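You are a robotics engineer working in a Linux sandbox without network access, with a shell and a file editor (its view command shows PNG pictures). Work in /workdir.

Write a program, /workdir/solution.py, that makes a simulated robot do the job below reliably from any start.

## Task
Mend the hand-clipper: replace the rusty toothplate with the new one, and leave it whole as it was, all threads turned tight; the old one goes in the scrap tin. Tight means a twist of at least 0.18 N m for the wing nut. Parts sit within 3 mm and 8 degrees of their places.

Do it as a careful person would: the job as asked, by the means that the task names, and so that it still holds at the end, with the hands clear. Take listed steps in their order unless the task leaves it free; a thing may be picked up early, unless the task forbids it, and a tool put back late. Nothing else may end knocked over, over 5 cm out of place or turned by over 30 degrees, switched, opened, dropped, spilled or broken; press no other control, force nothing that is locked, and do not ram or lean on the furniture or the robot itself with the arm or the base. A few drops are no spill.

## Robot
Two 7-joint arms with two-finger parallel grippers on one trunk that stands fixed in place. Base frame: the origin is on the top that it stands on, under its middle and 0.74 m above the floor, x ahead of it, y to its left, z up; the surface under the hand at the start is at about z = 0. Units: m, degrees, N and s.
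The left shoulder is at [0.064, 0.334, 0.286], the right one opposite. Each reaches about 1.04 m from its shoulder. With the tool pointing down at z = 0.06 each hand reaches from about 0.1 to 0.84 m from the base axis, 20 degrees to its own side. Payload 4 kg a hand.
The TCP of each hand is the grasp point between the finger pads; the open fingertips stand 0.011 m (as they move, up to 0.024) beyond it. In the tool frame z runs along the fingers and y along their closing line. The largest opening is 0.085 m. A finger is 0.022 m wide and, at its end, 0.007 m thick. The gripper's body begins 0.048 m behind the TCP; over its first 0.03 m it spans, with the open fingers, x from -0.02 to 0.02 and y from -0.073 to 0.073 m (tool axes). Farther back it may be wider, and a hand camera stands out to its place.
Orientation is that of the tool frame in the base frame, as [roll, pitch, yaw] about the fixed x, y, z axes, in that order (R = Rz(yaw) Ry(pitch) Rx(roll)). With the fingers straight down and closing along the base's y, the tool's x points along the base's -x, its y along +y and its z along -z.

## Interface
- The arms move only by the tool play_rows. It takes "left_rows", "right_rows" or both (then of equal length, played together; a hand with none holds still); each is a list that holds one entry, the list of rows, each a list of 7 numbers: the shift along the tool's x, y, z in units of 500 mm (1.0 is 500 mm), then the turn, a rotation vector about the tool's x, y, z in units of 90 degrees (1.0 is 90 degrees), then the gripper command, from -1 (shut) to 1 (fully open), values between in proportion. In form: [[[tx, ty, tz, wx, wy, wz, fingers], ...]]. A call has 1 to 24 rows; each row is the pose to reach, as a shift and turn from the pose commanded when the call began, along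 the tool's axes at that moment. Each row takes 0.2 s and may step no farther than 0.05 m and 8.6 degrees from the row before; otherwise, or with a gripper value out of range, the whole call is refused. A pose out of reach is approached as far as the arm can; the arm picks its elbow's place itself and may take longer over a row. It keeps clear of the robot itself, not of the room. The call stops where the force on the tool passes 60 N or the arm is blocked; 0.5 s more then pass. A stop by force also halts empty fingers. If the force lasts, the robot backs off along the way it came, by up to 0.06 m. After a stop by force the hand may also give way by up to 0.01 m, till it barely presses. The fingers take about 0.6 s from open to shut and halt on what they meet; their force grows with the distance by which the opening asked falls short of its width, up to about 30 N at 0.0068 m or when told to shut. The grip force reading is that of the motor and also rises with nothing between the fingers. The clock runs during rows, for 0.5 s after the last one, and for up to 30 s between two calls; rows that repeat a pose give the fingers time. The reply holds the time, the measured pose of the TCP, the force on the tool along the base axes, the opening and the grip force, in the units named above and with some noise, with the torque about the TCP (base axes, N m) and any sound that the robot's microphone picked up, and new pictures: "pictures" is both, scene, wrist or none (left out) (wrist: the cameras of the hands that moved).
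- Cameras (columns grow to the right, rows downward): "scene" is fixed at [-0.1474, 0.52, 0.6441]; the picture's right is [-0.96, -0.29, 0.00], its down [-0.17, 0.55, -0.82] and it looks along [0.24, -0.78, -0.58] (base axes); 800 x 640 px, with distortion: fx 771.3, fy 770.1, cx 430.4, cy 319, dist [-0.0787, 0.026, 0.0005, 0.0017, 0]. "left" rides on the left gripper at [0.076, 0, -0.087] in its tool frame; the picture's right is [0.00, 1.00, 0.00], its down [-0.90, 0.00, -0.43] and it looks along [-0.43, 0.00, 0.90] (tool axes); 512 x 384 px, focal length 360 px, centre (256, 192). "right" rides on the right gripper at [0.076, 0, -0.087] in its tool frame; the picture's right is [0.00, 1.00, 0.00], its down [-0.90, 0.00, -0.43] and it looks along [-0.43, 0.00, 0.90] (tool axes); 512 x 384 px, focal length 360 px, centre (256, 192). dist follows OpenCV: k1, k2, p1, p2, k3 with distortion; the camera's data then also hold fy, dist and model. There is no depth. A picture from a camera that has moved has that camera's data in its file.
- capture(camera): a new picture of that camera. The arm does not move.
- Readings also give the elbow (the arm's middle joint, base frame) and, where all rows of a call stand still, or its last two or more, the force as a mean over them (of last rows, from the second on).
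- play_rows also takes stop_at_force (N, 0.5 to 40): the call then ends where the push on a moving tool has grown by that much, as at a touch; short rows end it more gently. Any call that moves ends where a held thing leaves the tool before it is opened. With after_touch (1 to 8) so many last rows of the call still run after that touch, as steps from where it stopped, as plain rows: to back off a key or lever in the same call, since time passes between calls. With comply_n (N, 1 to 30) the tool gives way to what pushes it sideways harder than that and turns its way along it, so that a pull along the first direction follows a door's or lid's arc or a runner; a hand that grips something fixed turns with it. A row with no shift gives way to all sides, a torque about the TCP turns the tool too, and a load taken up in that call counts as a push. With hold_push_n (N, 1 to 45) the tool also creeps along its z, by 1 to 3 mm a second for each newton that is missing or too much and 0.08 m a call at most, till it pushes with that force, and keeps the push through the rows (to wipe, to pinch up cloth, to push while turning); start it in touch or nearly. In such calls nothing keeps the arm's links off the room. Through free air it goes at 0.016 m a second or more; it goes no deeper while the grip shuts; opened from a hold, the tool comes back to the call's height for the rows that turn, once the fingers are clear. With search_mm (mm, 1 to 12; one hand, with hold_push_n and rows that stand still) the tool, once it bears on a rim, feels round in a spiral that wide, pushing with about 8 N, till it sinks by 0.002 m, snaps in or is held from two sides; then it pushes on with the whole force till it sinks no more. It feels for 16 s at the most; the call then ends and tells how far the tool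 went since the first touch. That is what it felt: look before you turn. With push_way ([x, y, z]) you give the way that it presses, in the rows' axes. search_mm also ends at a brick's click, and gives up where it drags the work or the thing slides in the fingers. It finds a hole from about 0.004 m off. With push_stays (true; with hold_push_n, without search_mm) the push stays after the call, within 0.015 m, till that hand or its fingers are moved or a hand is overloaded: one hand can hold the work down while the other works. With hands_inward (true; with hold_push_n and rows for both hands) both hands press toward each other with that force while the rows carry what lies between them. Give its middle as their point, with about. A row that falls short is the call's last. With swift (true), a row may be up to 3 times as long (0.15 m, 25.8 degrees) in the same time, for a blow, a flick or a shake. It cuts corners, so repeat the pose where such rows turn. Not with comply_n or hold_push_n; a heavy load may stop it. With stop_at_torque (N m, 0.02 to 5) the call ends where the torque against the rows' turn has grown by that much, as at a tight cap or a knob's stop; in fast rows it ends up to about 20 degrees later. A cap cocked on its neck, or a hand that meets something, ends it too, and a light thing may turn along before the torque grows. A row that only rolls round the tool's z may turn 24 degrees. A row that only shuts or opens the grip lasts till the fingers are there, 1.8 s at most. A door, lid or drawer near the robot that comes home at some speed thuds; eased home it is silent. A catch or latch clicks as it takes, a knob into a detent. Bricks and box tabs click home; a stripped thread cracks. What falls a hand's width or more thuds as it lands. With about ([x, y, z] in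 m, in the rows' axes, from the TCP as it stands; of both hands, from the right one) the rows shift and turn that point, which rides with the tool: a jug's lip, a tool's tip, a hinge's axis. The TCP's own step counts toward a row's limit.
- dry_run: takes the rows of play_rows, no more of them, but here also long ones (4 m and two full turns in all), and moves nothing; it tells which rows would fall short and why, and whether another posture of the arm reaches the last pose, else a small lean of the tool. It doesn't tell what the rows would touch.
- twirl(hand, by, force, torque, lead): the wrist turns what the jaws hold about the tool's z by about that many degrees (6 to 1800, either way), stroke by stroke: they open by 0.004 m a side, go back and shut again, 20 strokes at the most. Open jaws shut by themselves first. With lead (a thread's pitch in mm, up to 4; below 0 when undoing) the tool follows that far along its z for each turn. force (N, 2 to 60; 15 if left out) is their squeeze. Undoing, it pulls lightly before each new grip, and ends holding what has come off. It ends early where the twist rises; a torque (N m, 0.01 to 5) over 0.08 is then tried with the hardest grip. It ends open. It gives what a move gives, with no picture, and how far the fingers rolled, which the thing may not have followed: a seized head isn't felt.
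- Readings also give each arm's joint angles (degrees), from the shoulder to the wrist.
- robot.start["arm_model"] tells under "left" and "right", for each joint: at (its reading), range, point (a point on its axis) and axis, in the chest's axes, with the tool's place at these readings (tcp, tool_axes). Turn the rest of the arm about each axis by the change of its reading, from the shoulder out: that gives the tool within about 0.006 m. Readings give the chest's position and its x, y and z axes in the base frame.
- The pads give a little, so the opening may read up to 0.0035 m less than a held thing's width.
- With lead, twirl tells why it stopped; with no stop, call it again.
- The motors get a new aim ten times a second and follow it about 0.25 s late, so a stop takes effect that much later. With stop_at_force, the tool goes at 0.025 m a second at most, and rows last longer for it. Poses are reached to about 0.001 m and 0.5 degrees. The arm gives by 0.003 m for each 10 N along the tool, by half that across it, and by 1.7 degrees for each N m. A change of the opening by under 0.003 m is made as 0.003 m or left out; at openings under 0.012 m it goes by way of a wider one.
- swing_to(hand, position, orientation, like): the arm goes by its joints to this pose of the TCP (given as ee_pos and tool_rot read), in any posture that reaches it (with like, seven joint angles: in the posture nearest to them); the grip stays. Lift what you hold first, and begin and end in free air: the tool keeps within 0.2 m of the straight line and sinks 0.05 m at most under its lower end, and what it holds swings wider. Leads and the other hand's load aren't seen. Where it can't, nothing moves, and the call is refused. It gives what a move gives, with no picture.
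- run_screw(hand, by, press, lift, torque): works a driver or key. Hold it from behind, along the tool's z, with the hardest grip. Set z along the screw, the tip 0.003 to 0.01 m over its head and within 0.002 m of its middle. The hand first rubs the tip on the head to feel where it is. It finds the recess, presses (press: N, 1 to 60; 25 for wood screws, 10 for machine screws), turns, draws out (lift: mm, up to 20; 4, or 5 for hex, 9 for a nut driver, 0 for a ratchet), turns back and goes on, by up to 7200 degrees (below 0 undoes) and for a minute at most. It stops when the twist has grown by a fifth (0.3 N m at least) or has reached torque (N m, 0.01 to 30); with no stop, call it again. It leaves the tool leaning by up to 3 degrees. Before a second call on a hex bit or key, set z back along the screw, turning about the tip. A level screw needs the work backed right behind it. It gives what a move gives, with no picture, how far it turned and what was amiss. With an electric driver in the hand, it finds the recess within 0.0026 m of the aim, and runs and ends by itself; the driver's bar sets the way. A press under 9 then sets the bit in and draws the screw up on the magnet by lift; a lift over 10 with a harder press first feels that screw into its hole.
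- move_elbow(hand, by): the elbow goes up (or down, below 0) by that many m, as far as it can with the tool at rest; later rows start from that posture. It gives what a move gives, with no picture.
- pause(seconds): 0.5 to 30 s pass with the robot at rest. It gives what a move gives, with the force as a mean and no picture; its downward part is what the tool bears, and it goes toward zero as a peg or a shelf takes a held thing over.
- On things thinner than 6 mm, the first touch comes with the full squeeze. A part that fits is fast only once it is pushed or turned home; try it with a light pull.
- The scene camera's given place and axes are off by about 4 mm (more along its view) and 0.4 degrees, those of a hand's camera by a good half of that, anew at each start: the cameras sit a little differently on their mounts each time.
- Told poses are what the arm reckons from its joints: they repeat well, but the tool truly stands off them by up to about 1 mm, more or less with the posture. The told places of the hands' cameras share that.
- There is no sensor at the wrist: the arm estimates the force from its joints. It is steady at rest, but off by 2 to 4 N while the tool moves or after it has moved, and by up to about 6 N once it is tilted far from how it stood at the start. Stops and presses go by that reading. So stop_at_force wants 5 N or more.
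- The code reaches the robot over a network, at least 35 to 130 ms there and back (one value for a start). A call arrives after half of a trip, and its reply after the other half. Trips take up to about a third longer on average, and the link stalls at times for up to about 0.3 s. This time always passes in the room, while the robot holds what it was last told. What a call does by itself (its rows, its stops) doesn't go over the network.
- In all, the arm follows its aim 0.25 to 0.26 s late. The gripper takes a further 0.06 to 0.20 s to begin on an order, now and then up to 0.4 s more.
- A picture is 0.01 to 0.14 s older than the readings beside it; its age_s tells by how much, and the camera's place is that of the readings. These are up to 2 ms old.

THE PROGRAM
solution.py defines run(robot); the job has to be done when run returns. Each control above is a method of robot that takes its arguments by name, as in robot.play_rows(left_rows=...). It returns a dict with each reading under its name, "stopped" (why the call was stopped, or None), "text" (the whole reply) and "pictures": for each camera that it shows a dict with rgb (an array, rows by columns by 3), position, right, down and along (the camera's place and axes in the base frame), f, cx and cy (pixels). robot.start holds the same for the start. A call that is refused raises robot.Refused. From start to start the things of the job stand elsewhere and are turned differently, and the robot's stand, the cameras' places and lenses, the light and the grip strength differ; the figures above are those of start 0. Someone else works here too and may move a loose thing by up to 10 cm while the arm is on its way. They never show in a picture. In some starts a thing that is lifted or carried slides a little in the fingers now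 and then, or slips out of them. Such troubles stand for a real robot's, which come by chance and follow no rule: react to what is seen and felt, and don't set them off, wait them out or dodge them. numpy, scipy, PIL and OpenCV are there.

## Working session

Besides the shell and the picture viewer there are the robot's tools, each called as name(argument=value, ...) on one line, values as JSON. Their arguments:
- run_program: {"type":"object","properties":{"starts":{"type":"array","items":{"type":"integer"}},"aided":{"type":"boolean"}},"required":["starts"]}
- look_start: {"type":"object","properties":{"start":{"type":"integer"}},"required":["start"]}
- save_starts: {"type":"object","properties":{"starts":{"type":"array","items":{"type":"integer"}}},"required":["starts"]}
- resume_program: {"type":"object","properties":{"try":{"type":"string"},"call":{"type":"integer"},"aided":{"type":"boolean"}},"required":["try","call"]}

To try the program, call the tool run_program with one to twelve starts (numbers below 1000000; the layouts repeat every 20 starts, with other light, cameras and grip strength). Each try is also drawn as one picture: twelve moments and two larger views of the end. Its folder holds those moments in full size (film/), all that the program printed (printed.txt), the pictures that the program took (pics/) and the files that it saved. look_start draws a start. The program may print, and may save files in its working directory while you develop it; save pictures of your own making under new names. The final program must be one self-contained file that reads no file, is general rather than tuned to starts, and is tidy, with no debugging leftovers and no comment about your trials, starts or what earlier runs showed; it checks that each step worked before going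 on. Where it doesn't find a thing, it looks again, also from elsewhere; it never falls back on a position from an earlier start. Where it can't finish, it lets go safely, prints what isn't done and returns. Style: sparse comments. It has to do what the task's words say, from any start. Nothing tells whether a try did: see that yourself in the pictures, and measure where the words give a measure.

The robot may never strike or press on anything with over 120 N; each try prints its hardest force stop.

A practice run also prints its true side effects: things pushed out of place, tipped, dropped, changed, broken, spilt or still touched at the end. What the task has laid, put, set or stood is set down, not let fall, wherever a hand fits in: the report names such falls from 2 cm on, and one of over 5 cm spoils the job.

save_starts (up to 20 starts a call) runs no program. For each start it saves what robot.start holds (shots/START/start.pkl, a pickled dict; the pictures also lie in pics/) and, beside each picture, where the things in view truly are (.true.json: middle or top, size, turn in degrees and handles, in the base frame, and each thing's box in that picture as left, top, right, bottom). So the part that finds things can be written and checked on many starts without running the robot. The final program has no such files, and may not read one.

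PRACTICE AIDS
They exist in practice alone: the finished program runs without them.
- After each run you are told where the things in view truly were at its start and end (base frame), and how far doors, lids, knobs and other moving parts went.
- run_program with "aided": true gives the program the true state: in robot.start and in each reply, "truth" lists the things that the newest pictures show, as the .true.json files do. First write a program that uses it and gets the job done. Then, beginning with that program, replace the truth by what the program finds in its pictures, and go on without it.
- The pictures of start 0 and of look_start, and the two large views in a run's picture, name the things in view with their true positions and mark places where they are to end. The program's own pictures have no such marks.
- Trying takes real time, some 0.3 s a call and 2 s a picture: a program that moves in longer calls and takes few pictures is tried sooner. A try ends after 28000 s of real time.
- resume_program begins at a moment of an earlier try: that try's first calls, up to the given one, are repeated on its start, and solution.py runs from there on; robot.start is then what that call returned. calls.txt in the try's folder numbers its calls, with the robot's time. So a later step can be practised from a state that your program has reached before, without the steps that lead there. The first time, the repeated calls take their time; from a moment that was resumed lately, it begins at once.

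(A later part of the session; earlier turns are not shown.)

```bash
cd /workdir; wc -l src/*.py; ls runs | tail -30; cat dev/build.sh; cat /tmp/ed.py
```

```text
  162 src/a_geometry.py
  253 src/b_vision.py
   40 src/c_models.py
  167 src/d_arm.py
  113 src/e_bench.py
   83 src/f1_parts.py
  117 src/f2_move.py
  212 src/f3_find.py
  140 src/f4_hand.py
  292 src/g_job.py
 1579 total
032_start38
032_start42
032_start49
032_start52
032_start53
032_start54
032_start55
032_start57
033_start57
034_start60
034_start63
034_start65
034_start70
034_start75
034_start76
034_start77
034_start79
035_start60
035_start62
035_start64
035_start66
035_start67
035_start68
035_start69
035_start71
035_start72
035_start73
035_start74
035_start78
036_start68
#!/bin/bash
# build.sh [state.sv|-] [extra.py] ; env STOP=k
cd /workdir; cat src/*.py dev/hook.py dev/hook2.py > solution.py
if [ -n "$1" ] && [ "$1" != "-" ]; then python - "$1" >> solution.py <<'P'
import sys, base64, zlib, pickle
b = open(sys.argv[1], 'rb').read(); print('RESUME =', repr(base64.b64encode(zlib.compress(b)))); print('resume at call', pickle.loads(b)['call'], file=sys.stderr)
P
fi
[ -n "$2" ] && cat "$2" >> solution.py
[ -n "$STOP" ] && echo "STOP = $STOP" >> solution.py
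python -m py_compile solution.py
def sub(f, a, b, n=1):
    s = open(f).read(); assert s.count(a) >= 1, (f, a[:60]); assert n != 1 or s.count(a) == 1, (f, a[:60], s.count(a))
    open(f, 'w').write(s.replace(a, b))
def cut(f, a, b, new):
    s = open(f).read(); assert s.count(a) == 1, (f, a, s.count(a)); i = s.index(a); j = s.index(b, i + 1) if b else len(s)
    open(f, 'w').write(s[:i] + new + s[j:])
A, B, C, D, E_, F1, F2, F3, F4, G = ['/workdir/src/' + x for x in ('a_geometry.py', 'b_vision.py', 'c_models.py', 'd_arm.py', 'e_bench.py', 'f1_parts.py', 'f2_move.py', 'f3_find.py', 'f4_hand.py', 'g_job.py')]
```

```bash
cd /workdir; cat src/d_arm.py src/g_job.py
```

```text
DOWN = np.diag([-1.0, 1.0, -1.0])
SHOULDERS = {'left': np.array([60.0, 330.0, 286.0]), 'right': np.array([60.0, -330.0, 286.0])}
UPPER_ARM, FOREARM, HAND = 420.8, 314.4, 309.5
LENS, GAZE = np.array([76.0, 0.0, -87.0]), 25.5


class Trouble(Exception):
    """A step went wrong, and may be tried again."""


class Slipped(Trouble):
    pass


def tool_pose(p, yaw, tilt=0.0):
    """Fingers down; at yaw 0 they close along y with the camera toward -x. Tilt lowers the camera's side."""
    return pose(p, turn(UP * yaw) @ DOWN @ turn([0, -tilt, 0]))


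def view_pose(target, yaw, distance, slant=GAZE):
    """The tool pose whose camera looks at the target, that many degrees off the vertical."""
    T = tool_pose((0, 0, 0), yaw, slant - GAZE)
    return pose(target - apply(T, LENS + turn([0, -GAZE, 0]) @ UP * distance), T)


def lean(T):
    return rotvec(align(-UP, T[:3, 2]))


def heading(T):
    return yaw_of(turn(-lean(T)) @ T[:3, :3] @ DOWN)


def headed(T, yaw):
    return pose(T[:3, 3], turn(lean(T)) @ turn(UP * yaw) @ DOWN)


def bearing(v):
    return np.degrees(np.arctan2(v[1], v[0]))


def posture(T):
    """The left arm with its elbow up: mm left to the ends of its reach, wrist roll, and elbow and wrist points."""
    shoulder, wrist = SHOULDERS['left'], apply(T, (0, 0, -HAND))
    line = wrist - shoulder
    d = np.clip(norm(line), 120, UPPER_ARM + FOREARM - 1)
    across = unit(np.cross(UP, line))
    elbow = shoulder + UPPER_ARM * turn(-across * np.degrees(np.arccos((UPPER_ARM ** 2 + d * d - FOREARM ** 2) / (2 * UPPER_ARM * d)))) @ unit(line)
    bend = np.cross(wrist - elbow, T[:3, 2])
    bend = unit(bend * np.sign(bend @ across) + 20 * across)
    roll = wrap(180 + np.degrees(np.arctan2(np.cross(bend, T[:3, 1]) @ T[:3, 2], bend @ T[:3, 1])))
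    room = min(norm(line) - 245, 722 - norm(line), norm(line[:2]) - 150, 5 * (112 - angle(wrist - elbow, T[:3, 2])))
    return room, roll, elbow, wrist


def between(A, B, spin, shares):
    a, b, yaw = lean(A), lean(B), heading(A)
    return [pose(A[:3, 3] + (B[:3, 3] - A[:3, 3]) * s, turn(a + (b - a) * s) @ turn(UP * (yaw + spin * s)) @ DOWN) for s in shares]


class Arm:
    def __init__(self, robot, side):
        self.robot, self.side, self.mount = robot, side, np.eye(4)
        self.read(robot.start)
        self.aim, self.opening = self.tool.copy(), self.width
        self.lens = inv(self.tool) @ camera_pose(robot.start['pictures'][side])

    def read(self, reply):
        def get(key):
            return np.array(reply[f'{self.side}_{key}'], float)
        self.tool = pose(get('ee_pos') * 1000, Rotation.from_euler('xyz', get('tool_rot'), degrees=True).as_matrix())
        self.width, self.joints = float(get('gripper_width')) * 1000, get('joint angles')
        self.force, self.torque, self.elbow = get('contact_force'), get('ft_torque'), get('elbow') * 1000
        self.reply = reply

    @property
    def place(self):
        return self.tool

    def rows(self, poses, openings):
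        steps = [inv(self.aim) @ T for T in poses]
        return {self.side + '_rows': [[[float(v) for v in (*S[:3, 3] / 500, *rotvec(S) / 90, np.clip(w / 42.5 - 1, -1, 1))]
                                       for S, w in zip(steps, openings)]]}

    def play(self, poses, openings=None, **options):
        """Returns None when the rows ran to their end, else 'touch', 'short' or 'blocked'."""
        openings = openings or [self.opening] * len(poses)
        for i in range(0, len(poses), 24):
            part = poses[i:i + 24]
            self.read(self.robot.play_rows(**self.rows(part, openings[i:i + 24]), **options))
            stopped, self.opening = self.reply['stopped'] or '', openings[i:i + 24][-1]
            if "row's line" in stopped:
                line = [T for A, B in zip([self.aim] + part, part) for T in between(A, B, wrap(heading(B) - heading(A)), np.linspace(0, 1, 11))]
                self.aim = min(line, key=lambda T: norm((T - self.tool)[:3] * (50, 50, 50, 1)))
                return 'touch'
            if stopped or 'out of reach' in self.reply['text']:
                self.aim = self.tool.copy()
                if 'left the tool' in stopped:
                    raise Slipped('it slipped out of the fingers')
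                return 'touch' if 'asked' in stopped else 'blocked' if stopped else 'short'
            self.aim = part[-1].copy()
        return None

    def spin(self, T):
        """The turn about the vertical to T that the wrist's range allows."""
        least = wrap(heading(T) - heading(self.aim))
        (_, now, _, wrist), (_, then, _, goal) = posture(self.aim), posture(T)
        now += 360 * round((self.joints[6] - now) / 360)
        now += wrap(bearing(goal - SHOULDERS['left']) - bearing(wrist - SHOULDERS['left']))
        rolls = {s: then + 360 * round((now - s - then) / 360) for s in (least, least - 360, least + 360)}
        return min(rolls, key=lambda s: abs(s) + 25 * max(abs(rolls[s]) - 175, 0))

    def move(self, T, opening=None, pace=40, spin=None, hold=0, **options):
        spin = wrap(heading(T) - heading(self.aim)) if spin is None else spin
        n = int(np.ceil(max(norm(T[:3, 3] - self.aim[:3, 3]) / pace, (abs(spin) + norm(lean(T) - lean(self.aim))) / 8, 1)))
        poses = between(self.aim, T, spin, np.minimum(np.arange(1, n + hold + 1) / n, 1))
        return self.play(poses, None if opening is None else [opening] * len(poses), **options)

    def grip(self, opening):
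        self.play([self.aim], [opening])

    def miss(self, T, point):
        return apply(T, point) - apply(self.tool, point)

    def settle(self, T, point=(0, 0, 0), within=0.4, tries=4):
        """Takes out the arm's steady error at a point of the tool. Fails where something holds the tool off."""
        for _ in range(tries):
            error = inv(self.aim) @ self.tool
            if norm(error[:3, 3]) > 2.4:
                return False
            if np.abs(self.miss(T, point)).max() <= within and norm(rotvec(inv(T) @ self.tool)) < 0.45:
                break
            self.aim = self.aim @ pose(0.7 * error[:3, 3], turn(0.7 * rotvec(error)))
            self.move(T, hold=1)
        return True

    def twist(self):
        """The torque about the vertical, as a mean at rest."""
        readings = []
        for _ in range(3):
            self.read(self.robot.pause(seconds=0.5))
            readings.append(self.torque[2])
        return np.mean(readings)

    def raise_elbow(self):
        self.read(self.robot.move_elbow(hand=self.side, by=0.3))

    def askew(self):
        """Whether the arm has left the posture that the plans reckon with."""
        _, roll, elbow, _ = posture(self.tool)
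        return norm(self.elbow - elbow) > 140 or abs(wrap(self.joints[6] - roll)) > 70

    def swing(self, T):
        _, roll, _, wrist = posture(T)
        like = [float(a) for a in (-bearing(wrist - SHOULDERS['left']), 20, 0, 60, 0, 100, roll)]
        orientation = Rotation.from_matrix(T[:3, :3]).as_euler('xyz', degrees=True).tolist()
        self.read(self.robot.swing_to(hand=self.side, position=(T[:3, 3] / 1000).tolist(), orientation=orientation, like=like))
        self.aim = T

    def picture(self):
        data = self.robot.capture(camera=self.side)['pictures'][self.side]
        self.tool = camera_pose(data) @ inv(self.lens)
        picture = Picture(data, self.tool, self.width)
        picture.place(self.mount)
        return picture


PITCH, TWIST = 1.0, 0.55
SHIFTS = ((0, 0), (0, -1.1), (-1.1, 0), (0, 1.1), (1.1, 0), (1.3, -1.3), (-1.3, -1.3), (-1.3, 1.3), (1.3, 1.3))


def rolled(T, by, lead, pace):
    shares = np.linspace(0, 1, int(np.ceil(abs(by) / pace)) + 1)[1:]
    return between(T, raised(T, lead * by / 360), by, shares)


class Job(Handler):
    tight = scrapped = inspected = False

    def window(self):
        """The lower end of the half turn of the wrist that is freest over the stud."""
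        relief, body = self.bench.relief([], 12), hand_points(self.nut.usual.opening)
        grips = {yaw: self.block @ self.nut.usual.grip(yaw) for yaw in range(-90, 300, 15)}
        rolls = {yaw: posture(grips[90])[1] + 90 - yaw for yaw in grips}
        costs = {yaw: self.hardship(T, relief, body, 8) + max(abs(rolls[yaw]) - 120, 0) / 4 + 1e5 * (abs(rolls[yaw]) > 160) for yaw, T in grips.items()}
        return yaw_of(self.block) + min(range(-90, 120, 15), key=lambda low: sum(costs[low + a] for a in range(0, 181, 15)) + abs(low) / 50)

    def roll(self, by, lead=0.0, pace=15, **options):
        return self.arm.play(rolled(self.arm.aim, by, lead, pace), **options)

    def comes_off(self):
        """A light pull on the nut."""
        arm, T = self.arm, self.arm.aim
        z = max(arm.tool[2, 3], T[2, 3])
        arm.move(raised(T, z + 4 - T[2, 3]), hold=1)
        free = arm.tool[2, 3] > z + 2.3
        if not free:
            arm.move(T)
        return free

    def regrip(self, by):
        back = [self.arm.aim] + rolled(self.arm.aim, by, 0, 22.5)
        if self.arm.play(back + back[-1:] * 2, [self.nut.usual.opening] * (len(back) + 1) + [0]):
            raise Trouble('the fingers do not get round the wing nut')
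        self.shut(self.nut)

    def grasp_nut(self, low):
        """Takes the nut on the stud with the wrist in the half turn from low."""
        nut = self.nut
        nut.pinch = nut.usual
        self.reach_for(nut, lambda _: self.block @ nut.usual.grip(low + 90 - yaw_of(self.block)))
        grip = nut.usual.grip(next(yaw for yaw in nut.usual.yaws if (yaw_of(nut.place) + yaw - low + 10) % 360 < 180))
        self.approach(nut, nut.place @ grip)
        self.shut(nut)
        return grip

    def unscrew(self):
        nut, arm, low = self.nut, self.arm, self.window()
        grip = self.grasp_nut(low)
        self.tight = False
        for _ in range(26):
            self.roll(90 - wrap(heading(arm.aim) - low - 90), PITCH)
            if arm.aim[2, 3] > grip[2, 3] + 3 and self.comes_off():
                nut.set(arm.tool @ inv(grip), arm)
                nut.held, nut.fitted, nut.faulty = imprint(NUT, nut.place, arm.picture(), ()), False, False
                return self.go(raised(arm.aim, 10))
            self.regrip(-180)
        raise Trouble('the wing nut does not come off')

    def start_nut(self):
        nut, arm, low = self.nut, self.arm, self.window()
        for _ in self.entries(nut, [low + 180 - heading(self.holding(nut, self.block))]):
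            arm.move(raised(arm.aim, -1.5))
            self.roll(-180, PITCH, 12)
            if not self.comes_off():
                self.let_go(nut)
                nut.fitted = True
                return
            self.go(raised(arm.aim, 3))
            self.roll(180)
        raise Trouble('the wing nut does not catch the thread')

    def tighten(self):
        """Half turns till the wrist feels the twist rise, then small steps, with the twist measured at rest."""
        nut, arm, low = self.nut, self.arm, self.window()
        lowest = self.grasp_nut(low)[2, 3] - 0.5
        slack, steps = arm.twist(), 0
        for _ in range(70):
            room = 90 + wrap(heading(arm.aim) - low - 90)
            if room < 12:
                self.regrip(180)
            elif not steps:
                steps = 12 * bool(self.roll(-room, PITCH * (arm.aim[2, 3] > lowest), stop_at_torque=0.45))
            else:
                self.roll(-12)
                steps, twist = steps - 1, arm.twist()
                slack = min(slack, twist - 0.1) if steps == 11 else slack
                if twist - slack > TWIST or arm.width > nut.usual.width + 2.5 and twist - slack > TWIST / 2:
                    self.tight = True
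                    self.roll(1.5)
                    return self.let_go(nut)
        raise Trouble('the wing nut does not get tight')

    def look_at_tin(self):
        for distance in (260, 420):
            picture = self.view(self.tin[:3, 3], distance)
            if self.find_tin([picture]):
                return picture
        self.find_tin(self.tour())
        raise Trouble('the tin is not where it was')

    def scrap(self):
        part = self.old
        for _ in range(3):
            before = self.tin
            self.hover(self.holding(part, self.in_tin(part)), 90)
            if not self.find_tin([self.arm.picture()]):
                self.look_at_tin()
            if norm(self.tin[:3, 3] - before[:3, 3]) < 10:
                break
        self.set_down(part, self.in_tin(part))
        self.go(raised(self.arm.aim, 30))
        self.check_tin()

    def check_tin(self):
        picture = self.look_at_tin()
        rust = self.bench.rusty(picture) & picture.cover(TIN.solids[:1], raised(self.tin, 4), 0)
        self.scrapped = rust.sum() * picture.scale(self.tin[:3, 3]) ** 2 > 220
        if not self.scrapped:
            self.miss(self.old, 'is not in the tin')
        self.old.set(centred(PLATE, self.old.place, picture.ground(np.median(np.argwhere(rust), 0)[::-1], 8)))

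    def in_tin(self, part):
        relief, body = self.bench.relief(self.things(*self.cargo()), 6), hand_points(part.pinch.opening)
        options = []
        for swing in range(-180, 180, 20):
            for tilt in (0, -12, 12, -22, 22, -32, 32):
                T = centred(part.shape, lying(part.shape, tool_pose((0, 0, 0), heading(self.arm.aim) + swing, tilt) @ part.offset, 4), self.tin[:3, 3])
                options.append((2 * self.hardship(self.holding(part, T), relief, body, -3) + min(tilt_of(T), 40) + abs(tilt) / 9 + abs(swing) / 30, T))
        return min(options, key=lambda o: o[0])[1]

    def sight(self, part):
        picture = self.arm.picture()
        others = self.things()[2:]
        self.block = fit(BLOCK, self.block, [picture], (1, 1, 0, 0, 0, 0.3), self.block, others, (3, 2, 1.5, 1, 0.8))[0]
        self.regard(part, picture)

    def entries(self, part, turns):
        """Lowers the hole of the held part onto the stud or the pins, each time a little elsewhere; gives its turn on the block."""
        arm = self.arm
        relief, body = self.bench.relief([], 12), hand_points(part.pinch.width)

        def tool(dz, yaw, shift=(0, 0)):
            return self.holding(part, self.block @ flat(*shift, part.entry + dz) @ part.turned(yaw))
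        yaw = min(turns, key=lambda t: self.hardship(tool(-part.entry, t), relief, body, 8) + abs(wrap(heading(tool(0, t)) - heading(arm.aim))) / 40)
        self.travel(tool(14, yaw))
        self.sight(part)
        for shift in SHIFTS:
            self.go(tool(3, yaw, shift), hold=1)
            self.sight(part)
            self.go(tool(3, yaw, shift))
            if arm.settle(tool(3, yaw, shift), apply(part.offset, (0, 0, STUD_TOP - part.entry)), 0.25):
                arm.move(tool(-14 if part is self.nut else -min(part.entry, 7), yaw, shift), pace=1.5, stop_at_force=11 if part in (self.cover, self.washer) else 5)
                if part is self.nut or arm.tool[2, 3] < tool(-3.5, yaw)[2, 3]:
                    yield yaw
            self.go(raised(arm.aim, 5))

    def press(self, T, shift):
        """Shifts the held part, and lowers it till it is borne. Returns how far over T the tool then stands."""
        arm, goal = self.arm, pose(self.block[:3, :3] @ (*shift, 0)) @ T
        if any(shift):
            arm.move(raised(goal, arm.tool[2, 3] - goal[2, 3]), hold=1)
        arm.move(raised(goal, -2), pace=1.5, stop_at_force=5)
        return arm.tool[2, 3] - T[2, 3]

    def put_on(self, part):
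        arm = self.arm
        yaw = next(self.entries(part, part.turns), None)
        if yaw is None:
            raise Trouble(f'the {part.name} does not go on')
        seat = self.block @ part.turned(yaw)
        T = raised(arm.aim, self.holding(part, seat)[2, 3] - arm.aim[2, 3])
        if arm.aim[2, 3] > T[2, 3] + 4:
            arm.move(raised(T, 3), pace=4, stop_at_force=8)
        for shift in SHIFTS[:5]:
            if (high := self.press(T, shift)) < 0.9:
                break
        if part.bias or any(shift):
            high = self.press(T, (0, part.bias))
        if high > (2 if part.slid or part.failures > 1 else 1.1):
            part.failures += 1
            if part.failures > 1 and part is not self.new:
                self.stack()[-1 if part.failures == 2 else 0].faulty = True
            raise Trouble(f'the {part.name} does not go home')
        self.let_go(part)
        part.set(seat)
        part.fitted = True
        arm.move(raised(arm.aim, 20), 85)
        picture = arm.picture()
        if not self.spot(part, picture):
            self.miss(part, 'is not seen in its place')
        part.faulty = not part.sits(self.block)
        if part is self.spring and not part.faulty:
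            part.set(self.lever.place, self.lever)
        if part is self.lever and not part.faulty and not self.sprung([picture]):
            self.miss(self.spring, 'is not in its place')

    def find(self, part):
        """A rusty plate that has fallen into the tin is set down anew once, and else left there."""
        self.recover(part)
        if part is self.nut:
            self.tight = False
        if part is self.old and (np.abs(apply(inv(self.tin), part.middle)) < (50, 38, 22)).all():
            part.failures += 1
            self.scrapped, part.astray = part.failures > 1, part.failures < 2

    def inspect(self):
        if self.old.failures < 2:
            self.check_tin()
        if not any(self.spot(self.nut, self.view(self.nut.middle, 215, yaw_of(self.block) + yaw)) for yaw in (90, 270)):
            self.miss(self.nut, 'is not seen in its place')
        self.nut.faulty = self.nut.place[2, 3] > 3
        self.inspected = not self.nut.faulty

    def order(self):
        return [p for p in (self.new, self.handle, self.lever, self.spring, self.cover, self.washer, self.nut) if p.carrier is not self.lever]

    def stack(self):
        return [p for p in [self.old] + self.order() if p.fitted]

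    def next_step(self):
        """What is to be done now, as its name, a method and the method's arguments."""
        if not self.surveyed:
            return 'find the things', self.survey
        order, stack = self.order(), self.stack()
        held = next((p for p in self.parts if p.carrier is self.arm), None)
        lost = min((p for p in self.parts if p.lost), key=lambda p: p.searches, default=None)
        stray = max((p for p in self.parts if p.astray and not p.lost), key=lambda p: p.middle[2], default=None)
        if lost and not (lost.searches and (held or stray)):
            return f'find the {lost.name}', self.find, lost
        sound = stack == order[:len(stack)] and not any(p.faulty for p in stack)
        wanted = stray or (None if not sound else self.old if not self.scrapped else order[len(stack)] if stack != order else None)
        if held is self.old:
            return 'put the rusty toothplate in the tin', self.scrap
        if held and held is wanted and self.straight:
            return (f'put on the {held.name}', self.start_nut) if held is self.nut else (f'put on the {held.name}', self.put_on, held)
        if held:
            return f'lay the {held.name} aside', self.park, held
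        if wanted:
            return f'pick up the {wanted.name}', self.pick, wanted
        if not sound:
            return ('unscrew the wing nut', self.unscrew) if stack[-1] is self.nut else (f'take off the {stack[-1].name}', self.pick, stack[-1])
        if not self.tight:
            return 'tighten the wing nut', self.tighten
        if not self.inspected:
            return 'look the work over', self.inspect
        return None

    def mend(self, trouble):
        """Gets the hand into free air again."""
        self.straight = False
        for part in self.parts:
            if part.astray or part.carrier is self.arm and isinstance(trouble, Slipped):
                part.set(part.place)
                part.lost, part.fitted = True, False
        if not self.cargo():
            self.arm.grip(max(self.arm.opening, min(self.arm.width + 12, 85)))
        self.arm.move(raised(self.arm.aim, np.clip(135 - self.arm.aim[2, 3], 0, 60)), pace=5, stop_at_force=20)

    def attempt(self, name, step, *arguments):
        try:
            self.limber()
            step(*arguments)
            return True
        except (Trouble, self.arm.robot.Refused) as trouble:
            print(f'{name}: {trouble}')
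            self.mend(trouble)
            return False

    def work(self):
        failed = []
        for _ in range(150):
            step = self.next_step()
            if not step or failed.count(step[0]) >= 6 or len(failed) >= 25:
                break
            if not self.attempt(*step):
                failed.append(step[0])
        for part in self.parts:
            if part.carrier is self.arm and not self.attempt(f'lay the {part.name} aside', self.park, part):
                self.arm.move(raised(self.arm.aim, -200), pace=4, stop_at_force=6)
                self.arm.grip(part.pinch.opening)
        self.arm.move(raised(self.arm.aim, max(200 - self.arm.aim[2, 3], 0)))
        print(f'Not done: {step[0]}, and what follows it.' if step else 'The clipper is mended.')


def run(robot):
    Job(robot).work()
```

```bash
cd /workdir; cat src/f1_parts.py src/f2_move.py src/f4_hand.py src/c_models.py
```

```text
class Pinch:
    """A way to take a part: where the fingertips go, at which yaws, the part's width there and the opening for it."""

    def __init__(self, tip, yaws, width, opening):
        self.tip, self.yaws, self.width, self.opening = np.array(tip, float), yaws, width, opening

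    def grip(self, yaw, tilt=0):
        return tool_pose(self.tip + UP * 10 * abs(np.sin(np.radians(tilt))), yaw, tilt) @ flat(0, 0, -finger_reach(self.width))


class Part:
    """entry: how far over its seat its hole meets the stud or pins. pinches: for when it stands upright, the usual one first.
    others: for when it has fallen (a long part is turned over by its tail). turns, rolls: turns about z and x that leave it the same.
    play: by how much it may sit turned. bias: how far forward it is best seated."""

    def __init__(self, name, shape, entry, pinches, others, turns=(0,), rolls=(0,), play=6, bias=0.0):
        self.name, self.shape, self.entry, self.turns, self.rolls, self.play, self.bias = name, shape, entry, turns, rolls, play, bias
        self.pinches, self.others = [Pinch(*p) for p in pinches], [Pinch(*p) for p in others]
        self.usual = self.pinches[0]
        self.pinch, self.held, self.carrier, self.offset = self.usual, shape, None, None
        self.fitted = self.faulty = self.lost = self.astray = self.slid = False
        self.failures = self.searches = 0
        self.long, self.withdrawal = shape.radius > 60, flat(0, 0, -1.2 * shape.radius)

    @property
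    def place(self):
        return self.offset if self.carrier is None else self.carrier.place @ self.offset

    @property
    def middle(self):
        return apply(self.place, self.shape.middle)

    def set(self, place, carrier=None):
        self.carrier, self.offset = carrier, place if carrier is None else inv(carrier.place) @ place

    def grips(self):
        """Ways to take it as it lies: how awkward each is, its pinch, and the tool's pose on the part."""
        if self.fitted:
            yield from ((0, self.usual, self.usual.grip(yaw)) for yaw in self.usual.yaws)
            return
        for pinch in self.pinches:
            for yaw, tilt in itertools.product(pinch.yaws, (0, -12, 12, -22, 22, -32, 32, -42)):
                yield abs(tilt) + 20 * (bool(tilt) or pinch is not self.usual), pinch, pinch.grip(yaw, tilt)
        for pinch in [self.others[int(tilt_of(self.place) > 70)]] if self.long else self.others:
            for yaw, tilt, side, depth in itertools.product(pinch.yaws, range(-180, 180, 12), (-8, -4, 0, 4, 8), (2, 4, 7)):
                yield 90 - 6 * min(depth, 11 - abs(side)), pinch, tool_pose(pinch.tip, yaw, tilt) @ flat(side, 0, depth - finger_reach(pinch.width))

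    def attitudes(self):
        """The ways it may lean, the likeliest first."""
        tilts = (15, 180, 30, 163) if self.long else (25, 180, 110, 55, 85, 145)
        leans = [(tilt, way) for tilt in tilts for way in range(0, 360 // len(self.turns), 45) if tilt < 180 or not way]
        return [np.eye(4)] + [pose(R=turn(turn(UP * way) @ (tilt, 0, 0))) for tilt, way in leans]

    def righted(self, grip, pinch):
        """The most upright pose in which it can be laid down with this grip, by a hand at yaw 0."""
        hand = apply(grip, hand_points(pinch.opening))
        poses = [lying(self.shape, tool_pose((0, 0, 0), 0, tilt) @ inv(grip)) for tilt in range(-80 if self.long else -55, 45, 5)]
        poses = [T for T in poses if not self.long or apply(T, self.shape.middle)[2] < apply(T, pinch.tip)[2] + 20]
        T = min(poses, key=lambda T: tilt_of(T) + 30 * max(-1.5 - apply(T, hand)[:, 2].min(), 0))
        return T if tilt_of(T) > 10 else lying(self.shape, flat(0, 0, 0, yaw_of(T)))

    def turned(self, yaw, roll=0):
        return about(self.shape.middle, turn(UP * yaw) @ turn([roll, 0, 0]))

    def sits(self, seat, high=2.0):
        off = inv(seat) @ self.place
        gap, yaw = apply(off, self.shape.middle) - self.shape.middle, min(abs(wrap(yaw_of(off) - t)) for t in self.turns)
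        return norm(gap[:2]) < 2.7 and abs(gap[2]) < high and tilt_of(off) < 7 and yaw < self.play


def lying(shape, T, z=0.0):
    return raised(T, z - apply(T, shape.corners)[:, 2].min())


def centred(shape, T, spot):
    return flat(*(spot - apply(T, shape.middle))[:2]) @ T


def toothplate(name):
    return Part(name, PLATE, 6, [((0, 18.4, 40.5), (270, 90), 11.6, 24), ((0, 18.4, 40.5), (0, 180), 10.1, 22)],
                [((0, 20, 36.4), (90, 270), 42.2, 56), ((0, 21.3, 36.4), (0, 180), 24.4, 38)], bias=1.0)


LOOSE = 19  # a loose thing may have been moved anywhere
SURVEY = [(380, 0, 400, 0, -15), (400, 230, 400, 30, -15), (350, 200, 400, 180, 0), (330, 20, 400, 180, -5),
          (450, -110, 370, 180, -12), (365, -180, 370, 180, -12), (300, -130, 400, 180, -10), (240, -120, 400, 90, -22)]


class Mover:
    """Knows the things on the bench, and steers the left hand between them."""

    def __init__(self, robot):
        self.arm, self.idle = Arm(robot, 'left'), Arm(robot, 'right')
        every = range(0, 360, 30)
        self.nut = Part('wing nut', NUT, 8, [((0, 0, 72.5), (0, 180), 14, 45)],
                        [((0, 0, 84.5), (90, 270), 32, 46), ((0, 0, 74.5), (0, 180), 14, 28)], (0, 180), play=180)
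        self.washer = Part('washer', WASHER, 16, [((0, 0, 63.4), every, 20, 34)], [((0, 0, 65.9), every, 20, 30)], every, (0, 180), play=180)
        self.cover = Part('head cover', COVER, 20.3, [((0, 0, 50), (90, 270), 42.8, 57)],
                          [((0, 0, 53), (90, 270), 42.8, 57), ((0, -1.5, 58), (0, 180), 56.9, 72)], bias=0.5)
        self.spring = Part('spring', SPRING, 7, [((0, -20.5, 52.3), (90, 270), 24, 33)],
                           [((0, -20.5, 50.5), (0, 180), 12, 24)], (0, 180), range(0, 360, 5), play=10)
        self.lever = Part('finger lever', LEVER, 36.5, [((17.2, -48, 42.9), (287.3,), 9.3, 20)],
                          [((22.7, -64, 46.9), (289.4, 109.4), 9.3, 20), ((32.3, -121, 46.9), (267, 87), 9.3, 20)])
        self.handle = Part('thumb handle', HANDLE, 43, [((-14.5, -47, 36.5), (252.7,), 9.3, 20)],
                           [((-18.8, -60, 40.4), (250.6, 70.6), 9.3, 20), ((-30.3, -121, 40.4), (272, 92), 9.3, 20)], bias=-0.7)
        self.old, self.new = toothplate('rusty toothplate'), toothplate('new toothplate')
        self.parts = [self.nut, self.washer, self.cover, self.lever, self.spring, self.handle, self.old, self.new]
        self.bench = self.block = self.tin = None
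        self.tours = 0

    def cargo(self):
        return [p for p in self.parts if p.carrier is self.arm or p.carrier and p.carrier.carrier is self.arm]

    def things(self, *skip):
        things = [(BLOCK, self.block), (TIN, self.tin)] + [(p.shape, p.place) for p in self.parts if p not in skip and not p.lost]
        return [(shape, T) for shape, T in things if T is not None]

    def body(self, opening):
        """Points of the hand and of what it holds, in the tool's frame."""
        return np.vstack([hand_points(opening)] + [apply(inv(self.arm.tool) @ p.place, p.shape.points) for p in self.cargo()])

    def go(self, T, opening=None, **options):
        if self.arm.move(T, opening, **options):
            raise Trouble('the arm did not get where it was sent')

    def limber(self):
        """Brings the elbow up, and the whole arm back to its usual posture if need be."""
        arm = self.arm
        arm.raise_elbow()
        if arm.askew():
            for z in (200, 300, 400):
                if arm.move(raised(arm.aim, max(z - arm.aim[2, 3], 0))) and abs(arm.joints[6]) > 170:
                    arm.move(headed(arm.aim, heading(arm.aim) + 60 * np.sign(arm.joints[6])), stop_at_force=10)
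                arm.raise_elbow()
            if arm.askew() and arm.aim[2, 3] > 150:
                arm.swing(tool_pose((350, 50, 430), 60))

    def routes(self, T):
        """Ways to T as a first pose and legs with their turns: straight, or ever higher, turning on the way or at one point of it."""
        start, spin = self.arm.aim, self.arm.spin(T)
        yield start, [(T, spin)]
        for z in np.arange(max(start[2, 3], T[2, 3]), 430, 14):
            A, B = uplifted(start, z), uplifted(T, z)
            yield A, [(B, spin)]
            for via in (A, B, tool_pose((320, 0, z), 0), tool_pose(B[:3, 3], 0)):
                yield A, [(headed(via, heading(A)), 0), (headed(via, heading(B)), spin), (B, 0)]

    def travel(self, T, opening=None):
        arm = self.arm
        relief, body = np.maximum(self.bench.relief(self.things(*self.cargo()), 12), LOOSE), self.body(opening or arm.width)
        for first, legs in self.routes(T):
            poses = (P for A, (B, spin) in zip([first] + [B for B, _ in legs], legs) for P in between(A, B, spin, np.linspace(0, 1, 30)))
            if all(self.bench.clearance(relief, apply(P, body)) > 8 for P in poses):
                break
        else:
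            raise Trouble('there is no free way')
        if first[2, 3] > arm.aim[2, 3] + 1:
            self.go(first)
        if opening and opening < arm.opening:
            arm.grip(opening)
        for B, spin in legs + [(T, 0)]:
            if not np.allclose(B, arm.aim, atol=0.01):
                self.go(B, opening, spin=spin)

    def hardship(self, T, relief, body, gap=0.5):
        return strain(T) + 20 * np.clip(gap - self.bench.clearance(relief, apply(T, body)), 0, 50)

    def hover(self, T, least, openings=(None,)):
        """Go to the lowest roomy place over T."""
        relief = self.bench.relief(self.things(*self.cargo()), 12)
        for height in range(least, 300, 15):
            for opening in openings:
                if self.bench.clearance(relief, apply(raised(T, height), self.body(opening or self.arm.width))) > 8:
                    return self.travel(raised(T, height), opening)
        raise Trouble('there is no room for the hand')

    def view(self, target, distance, yaw=None, taken=()):
        """A picture of the target, from the handiest side or from about that yaw, and unlike those already taken."""
        relief, body = self.bench.relief(self.things(*self.cargo()), 18), self.body(85)
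        yaw = heading(self.arm.aim) if yaw is None else yaw
        options = [(abs(wrap(y - yaw)) / 4 + abs(slant - GAZE) + far / 2, view_pose(target, y, distance + far, slant))
                   for y in range(0, 360, 15) for slant in (GAZE, 12, 0, 38, 50) for far in (0, 50, 120)]
        options = [(cost + sum(3 * max(22 - angle(apply(T, LENS) - target, p.eye - target), 0) for p in taken), T) for cost, T in options]
        T = min(options, key=lambda o: o[0] + 3 * self.hardship(o[1], relief, body, 12))[1]
        self.travel(T, None if self.cargo() else 85)
        return self.arm.picture()

    def tour(self):
        arm, pictures, shift = self.arm, [], (0, 30, -30)[self.tours % 3]
        self.tours += 1
        if self.bench:
            self.travel(tool_pose((380, 0, 400), heading(arm.aim)))
        for x, y, z, yaw, tilt in SURVEY:
            T = tool_pose((x + shift, y - shift, z), yaw, tilt)
            arm.move(T, None if self.cargo() else 85, spin=arm.spin(T))
            arm.raise_elbow()
            pictures.append(arm.picture())
        return pictures


class Handler(Finder):
    """Picks the parts up and lays them down."""
    straight, shunned = False, ()

    def effort(self, T, pinch, tight, wide):
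        return self.hardship(T, tight, hand_points(pinch.opening)) + self.hardship(T, wide, BODY, 8)

    def choose_grip(self, part):
        loose = self.kin(part) + [p for p in self.parts if p.fitted and part.fitted]
        things = [t for t in self.things(*loose) if not (part.fitted and t[0] is BLOCK)]
        tight, wide = self.bench.relief(things, 3), self.bench.relief(things, 12)
        best = 900, None, None
        for cost, pinch, grip in part.grips():
            if cost < best[0] and (slant := norm(lean(T := part.place @ grip))) < 58:
                cost += self.effort(T, pinch, tight, wide) + abs(wrap(heading(T) - heading(self.arm.aim))) / 40
                cost += max(slant - 42, 0) + 2 * max(abs(90 - angle(T[:3, 1], UP)) - 15, 0)
                if cost < best[0] and part.astray:
                    cost += (3 if part.long else 1) * tilt_of(part.righted(grip, pinch))
                best = min(best, (cost, pinch, grip), key=lambda o: o[0])
        if best[1] is None:
            raise Trouble(f'the {part.name} lies where the fingers do not get at it')
        part.pinch = best[1]
        return part.place @ best[2]

    def approach(self, part, T):
        opening, up = part.pinch.opening, unit(UP - T[:3, 1] * T[2, 1])
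        if abs(wrap(heading(T) - heading(self.arm.aim))) > 10 or norm(lean(T) - lean(self.arm.aim)) > 10:
            self.hover(T, 45, (opening,))
        for height, within in ((22, 0.6), (0, 0.4)):
            if self.arm.move(pose(up * height) @ T, opening, pace=5, stop_at_force=8):
                self.go(raised(self.arm.aim, 30))
                raise Trouble(f'the fingers met something beside the {part.name}')
            self.arm.settle(pose(up * height) @ T, within=within)

    def shut(self, part):
        for _ in range(3):
            if not self.arm.opening and abs(self.arm.width - part.pinch.width + 0.7) < 3:
                return
            self.arm.grip(0)
        self.let_go(part)
        raise Trouble(f'the {part.name} was not between the fingers')

    def let_go(self, part):
        self.arm.grip(part.pinch.opening)
        part.set(part.place)
        self.go(raised(self.arm.aim, 30))

    def reach_for(self, part, choose):
        """Comes over the part and looks, till it lies where it was thought to."""
        for _ in range(3):
            T, before = choose(part), part.middle
            self.hover(T, 45, (85, 60, part.pinch.opening))
            if not self.spot(part, self.arm.picture()):
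                break
            if norm((part.middle - before)[:2]) < 8:
                return choose(part)
        self.miss(part, 'is not where it was')

    def pick(self, part):
        arm = self.arm
        T = self.reach_for(part, self.choose_grip)
        self.approach(part, T)
        self.shut(part)
        picture, others = self.showing(part, arm.picture()), self.screens(part)
        tip, across = apply(part.place, part.pinch.tip), arm.tool[:3, 1]
        shift = across * ((arm.tool[:3, 3] - tip) @ across)
        squeezed, frame = pose(shift) @ about(tip, align(T[:3, 1], across)) @ part.place, flat(*(tip + shift), heading(arm.tool))
        stayed = [fit(part.shape, S, [picture], (0, 2, 0, 0, 0, 4), frame, others) for S in (squeezed, part.place)]
        crept = [fit(part.shape, pose(arm.tool[:3, 0] * x) @ squeezed, [picture], (2, 2, 0, 0, 0, 4), frame, others) for x in (-2, 2)]
        part.set(max(stayed + [(S, score - 0.15) for S, score in crept], key=lambda f: f[1])[0], arm)
        part.held = imprint(part.shape, part.place, picture, others)
        lift = part.entry + 4 if part.fitted else max(part.entry + 4, 12) if part.astray else 12
        self.straight = part.pinch is part.usual and norm(lean(T)) < 1 and not part.astray
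        part.fitted = part.faulty = part.astray = part.slid = False
        if arm.move(raised(arm.aim, lift), pace=5, stop_at_force=15):
            raise Trouble(f'the {part.name} is stuck')

    def regard(self, part, picture):
        """Sees whether the part has slid in the fingers."""
        if self.arm.width < part.pinch.width - 5:
            raise Slipped(f'the {part.name} is no longer held')
        frame, others = self.arm.tool @ flat(0, 0, finger_reach(part.pinch.width) - 5), self.screens(part)
        pictures, slack = [self.showing(part, picture)], (0.5, 0.1, 2, 0.5, 2, 0.3)
        _, still = fit(part.held, part.place, pictures, (0.05,) * 6, frame, others, (1, 0.8))
        T, slid = max((fit(part.held, raised(part.place, -drop), pictures, slack, frame, others) for drop in (-2, 0, 2, 4, 6, 8)), key=lambda f: f[1])
        if slid > min(still + 0.15, 1.7 * still + 0.01):
            part.set(T, self.arm)
            part.slid = True

    def holding(self, part, goal):
        """The tool pose that brings the held part to goal."""
        return goal @ inv(part.offset)

    def parking(self, part):
        """A bare spot nearby, from which the part is easy to take again."""
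        things, here, level = self.things(*self.cargo()), part.middle, part.righted(inv(part.offset), part.pinch)
        upright = tilt_of(level) < 1
        clear, wide, tight = (self.bench.relief(things, margin) for margin in (33 if upright else 70, 12, 3))
        spots = self.bench.centres[::4, ::4][clear[::4, ::4] == 0]
        spots = spots[(spots[:, 0] > (90 if upright else 220)) & (norm(spots - self.block[:3, 3], axis=1) < 480)]
        hurdles = self.bench.at(clear, here + np.linspace(0, 1, 16)[:, None, None] * (spots - here)).max(0)
        options = [(norm(spot - here) + 2 * max(hurdle - 80, 0) + abs(swing) / 2, spot, swing)
                   for spot, hurdle in zip(spots, hurdles) if all(norm(spot - s) > 60 for s in self.shunned) for swing in range(-180, 180, 30)]
        for _, spot, swing in sorted(options, key=lambda o: o[0]):
            goal = centred(part.shape, flat(0, 0, 0, heading(self.arm.aim) + swing) @ level, spot)
            corners, T = apply(goal, part.shape.corners), self.holding(part, goal)
            corners = np.vstack([corners, corners - corners[:, 2:] * goal[:3, 2]])
            if self.bench.at(clear, corners).max() > 0 or corners[:, 0].min() < 90:
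                continue
            if any(self.hardship(S, wide, hand_points(part.pinch.opening), -2) > 0 for S in ([T] if upright else [T, T @ part.withdrawal])):
                continue
            grips = [goal @ part.usual.grip(yaw) for yaw in part.usual.yaws]
            if not upright or any(self.effort(S, part.usual, tight, wide) + self.hardship(raised(S, 45), wide, hand_points(85), 8) == 0 for S in grips):
                return goal
        raise Trouble('there is no free spot on the table')

    def set_down(self, part, goal):
        """Lowers the part till it is borne, and lets go."""
        self.travel(raised(self.holding(part, goal), 30))
        self.regard(part, self.arm.picture())
        T = self.holding(part, goal)
        touched = self.arm.move(raised(T, 8), pace=5, stop_at_force=7) or self.arm.move(raised(T, -7), pace=2, stop_at_force=5)
        if touched != 'touch' or self.arm.tool[2, 3] > T[2, 3] + 7:
            self.go(raised(self.arm.aim, 20))
            self.shunned += (apply(goal, part.shape.middle),)
            raise Trouble(f'the {part.name} did not come down as it should')
        self.arm.grip(part.pinch.opening)
        part.set(goal)

    def park(self, part):
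        """A part that is laid down askew sinks toward upright as the hand draws back, and is then looked for."""
        goal = self.parking(part)
        self.set_down(part, goal)
        part.lost = tilt_of(goal) > 1
        if part.lost:
            self.go(self.arm.aim @ part.withdrawal, pace=8)
        self.go(raised(self.arm.aim, 30))
        part.lost = part.lost or not self.spot(part, self.arm.picture())


def bore(x, y, r, z0, z1):
    return [circle(x, y, z1, r, 16), circle(x, y, z0, r, 16)[::-1]]


def slab(half, y0, y1, z0, z1):
    return box(-half, half, y0, y1, z0, z1)


# The clipper's parts are drawn as assembled: origin on the table under the stud, y toward the teeth.
STUD_TOP, PIN_TOP = 78.0, 41.0
BLOCK = Shape(
    [slab(54.5, -143.8, 49.5, 0, 30), slab(24.1, -28.1, 24.7, 30, 35), slab(24.1, 23, 36.1, 30, 34.3),
     *pair(box(22.2, 43.8, -25.9, 1.9, 30, 37)), box(18, 43.8, -111.7, -94.2, 30, 41.5), box(-43.8, -18, -111.7, -94.2, 30, 35),
     cylinder(0, 0, 2.9, 35, STUD_TOP, 12), *pair(cylinder(14, 16.8, 1.8, 35, PIN_TOP, 8)), cylinder(-9.9, -19.3, 1.8, 35, PIN_TOP, 8)],
    [circle(x, y, 30.3, 3.7, 16) for x in (-46, 46) for y in (38, -132)] + [circle(x, -12, 38.6, 3.8, 16) for x in (-34, 34)], step=2.5)
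PLATE = Shape(
    [slab(21.1, 9.1, 24.9, 35, 37.7), slab(21.1, 24.9, 33.5, 35, 37.3), slab(5.7, 13.4, 23.3, 37.7, 49)],
    bore(14, 16.8, 2.8, 35, 37.7) + bore(-14, 16.8, 2.8, 35, 37.7))
HANDLE = Shape(
    [cylinder(0, 0, 9.2, 35, 40.8), slab(8, 4.5, 12.4, 38.5, 40.8), box(-16.9, 3.1, -34.2, -7.8, 35, 40.8),
     box(-16.9, -13.4, -26.1, -15.5, 40.8, 51.4),
     *rod([(-9.6, -31), (-16.9, -54.5), (-25.9, -80), (-30.9, -105.2), (-30.1, -127.4), (-25.9, -141.8)], 40.4, 4.45, 5.4),
     *rod([(-26, -70.3), (-34.8, -67.6), (-42.1, -58.4)], 40.9, 2.3)],
    bore(0, 0, 3.3, 35, 40.8) + bore(-10, -19.3, 2.6, 35, 40.8))
LEVER = Shape(
    [cylinder(0, 0, 10.1, 41.5, 47.9), *pair(box(7.2, 10.5, 3, 22.3, 41.5, 47.9)), box(-12.3, 16.6, -29.5, -8.2, 41.5, 44.5),
     slab(10.5, -13.5, -11.4, 44.5, 49), slab(10.5, -29.7, -27.5, 44.5, 49), box(13, 17.1, -26.1, -15.2, 44.5, 51.4),
     *rod([(11.6, -30), (19.2, -54.5), (28.2, -80), (33.1, -105.1), (32, -126.9), (28.1, -140)], 46.9, 4.45, 5.4)],
    bore(0, 0, 3.3, 41.5, 47.9))
SPRING = Shape([cylinder(0, 0, 5.7, -11.6, 11.6, 16)[:, ::-1] + (0, -20.5, 50.5)])
COVER = Shape(
    [slab(21.5, -30, 26.9, 57.7, 62), *pair(box(18.8, 21.5, -30, 26.9, 40, 57.7)), slab(18.8, 24.5, 26.9, 40, 57.7)],
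    bore(0, 0, 3.5, 57.7, 62) + [np.array([(-7, 14.3, 62), (7, 14.3, 62), (0, 23.8, 62)])])
WASHER = Shape([cylinder(0, 0, 10.2, 62, 69.8)], bore(0, 0, 3, 62, 69.8))
WING = [(6, 71.8), (13.7, 76), (16.1, 84.7), (15.6, 88.6), (9.1, 87.1), (6.2, 78.9)]
NUT = Shape([cylinder(0, 0, 7.2, 70, 78.9), *pair(np.array([(x, y, z) for x, z in WING for y in (-2, 2)]))], bore(0, 0, 3.1, 70, 78.9))
CLIPPER = Shape(BLOCK.solids[:6] + COVER.solids[:1] + HANDLE.solids[4:9] + LEVER.solids[7:], step=6)
TIN = Shape([slab(53, -41, 41, 0, 4), *pair(box(50, 55, -42.5, 42.5, 0, 24)), *pair(slab(55, 38, 42.5, 0, 24), 1)], step=4)
```

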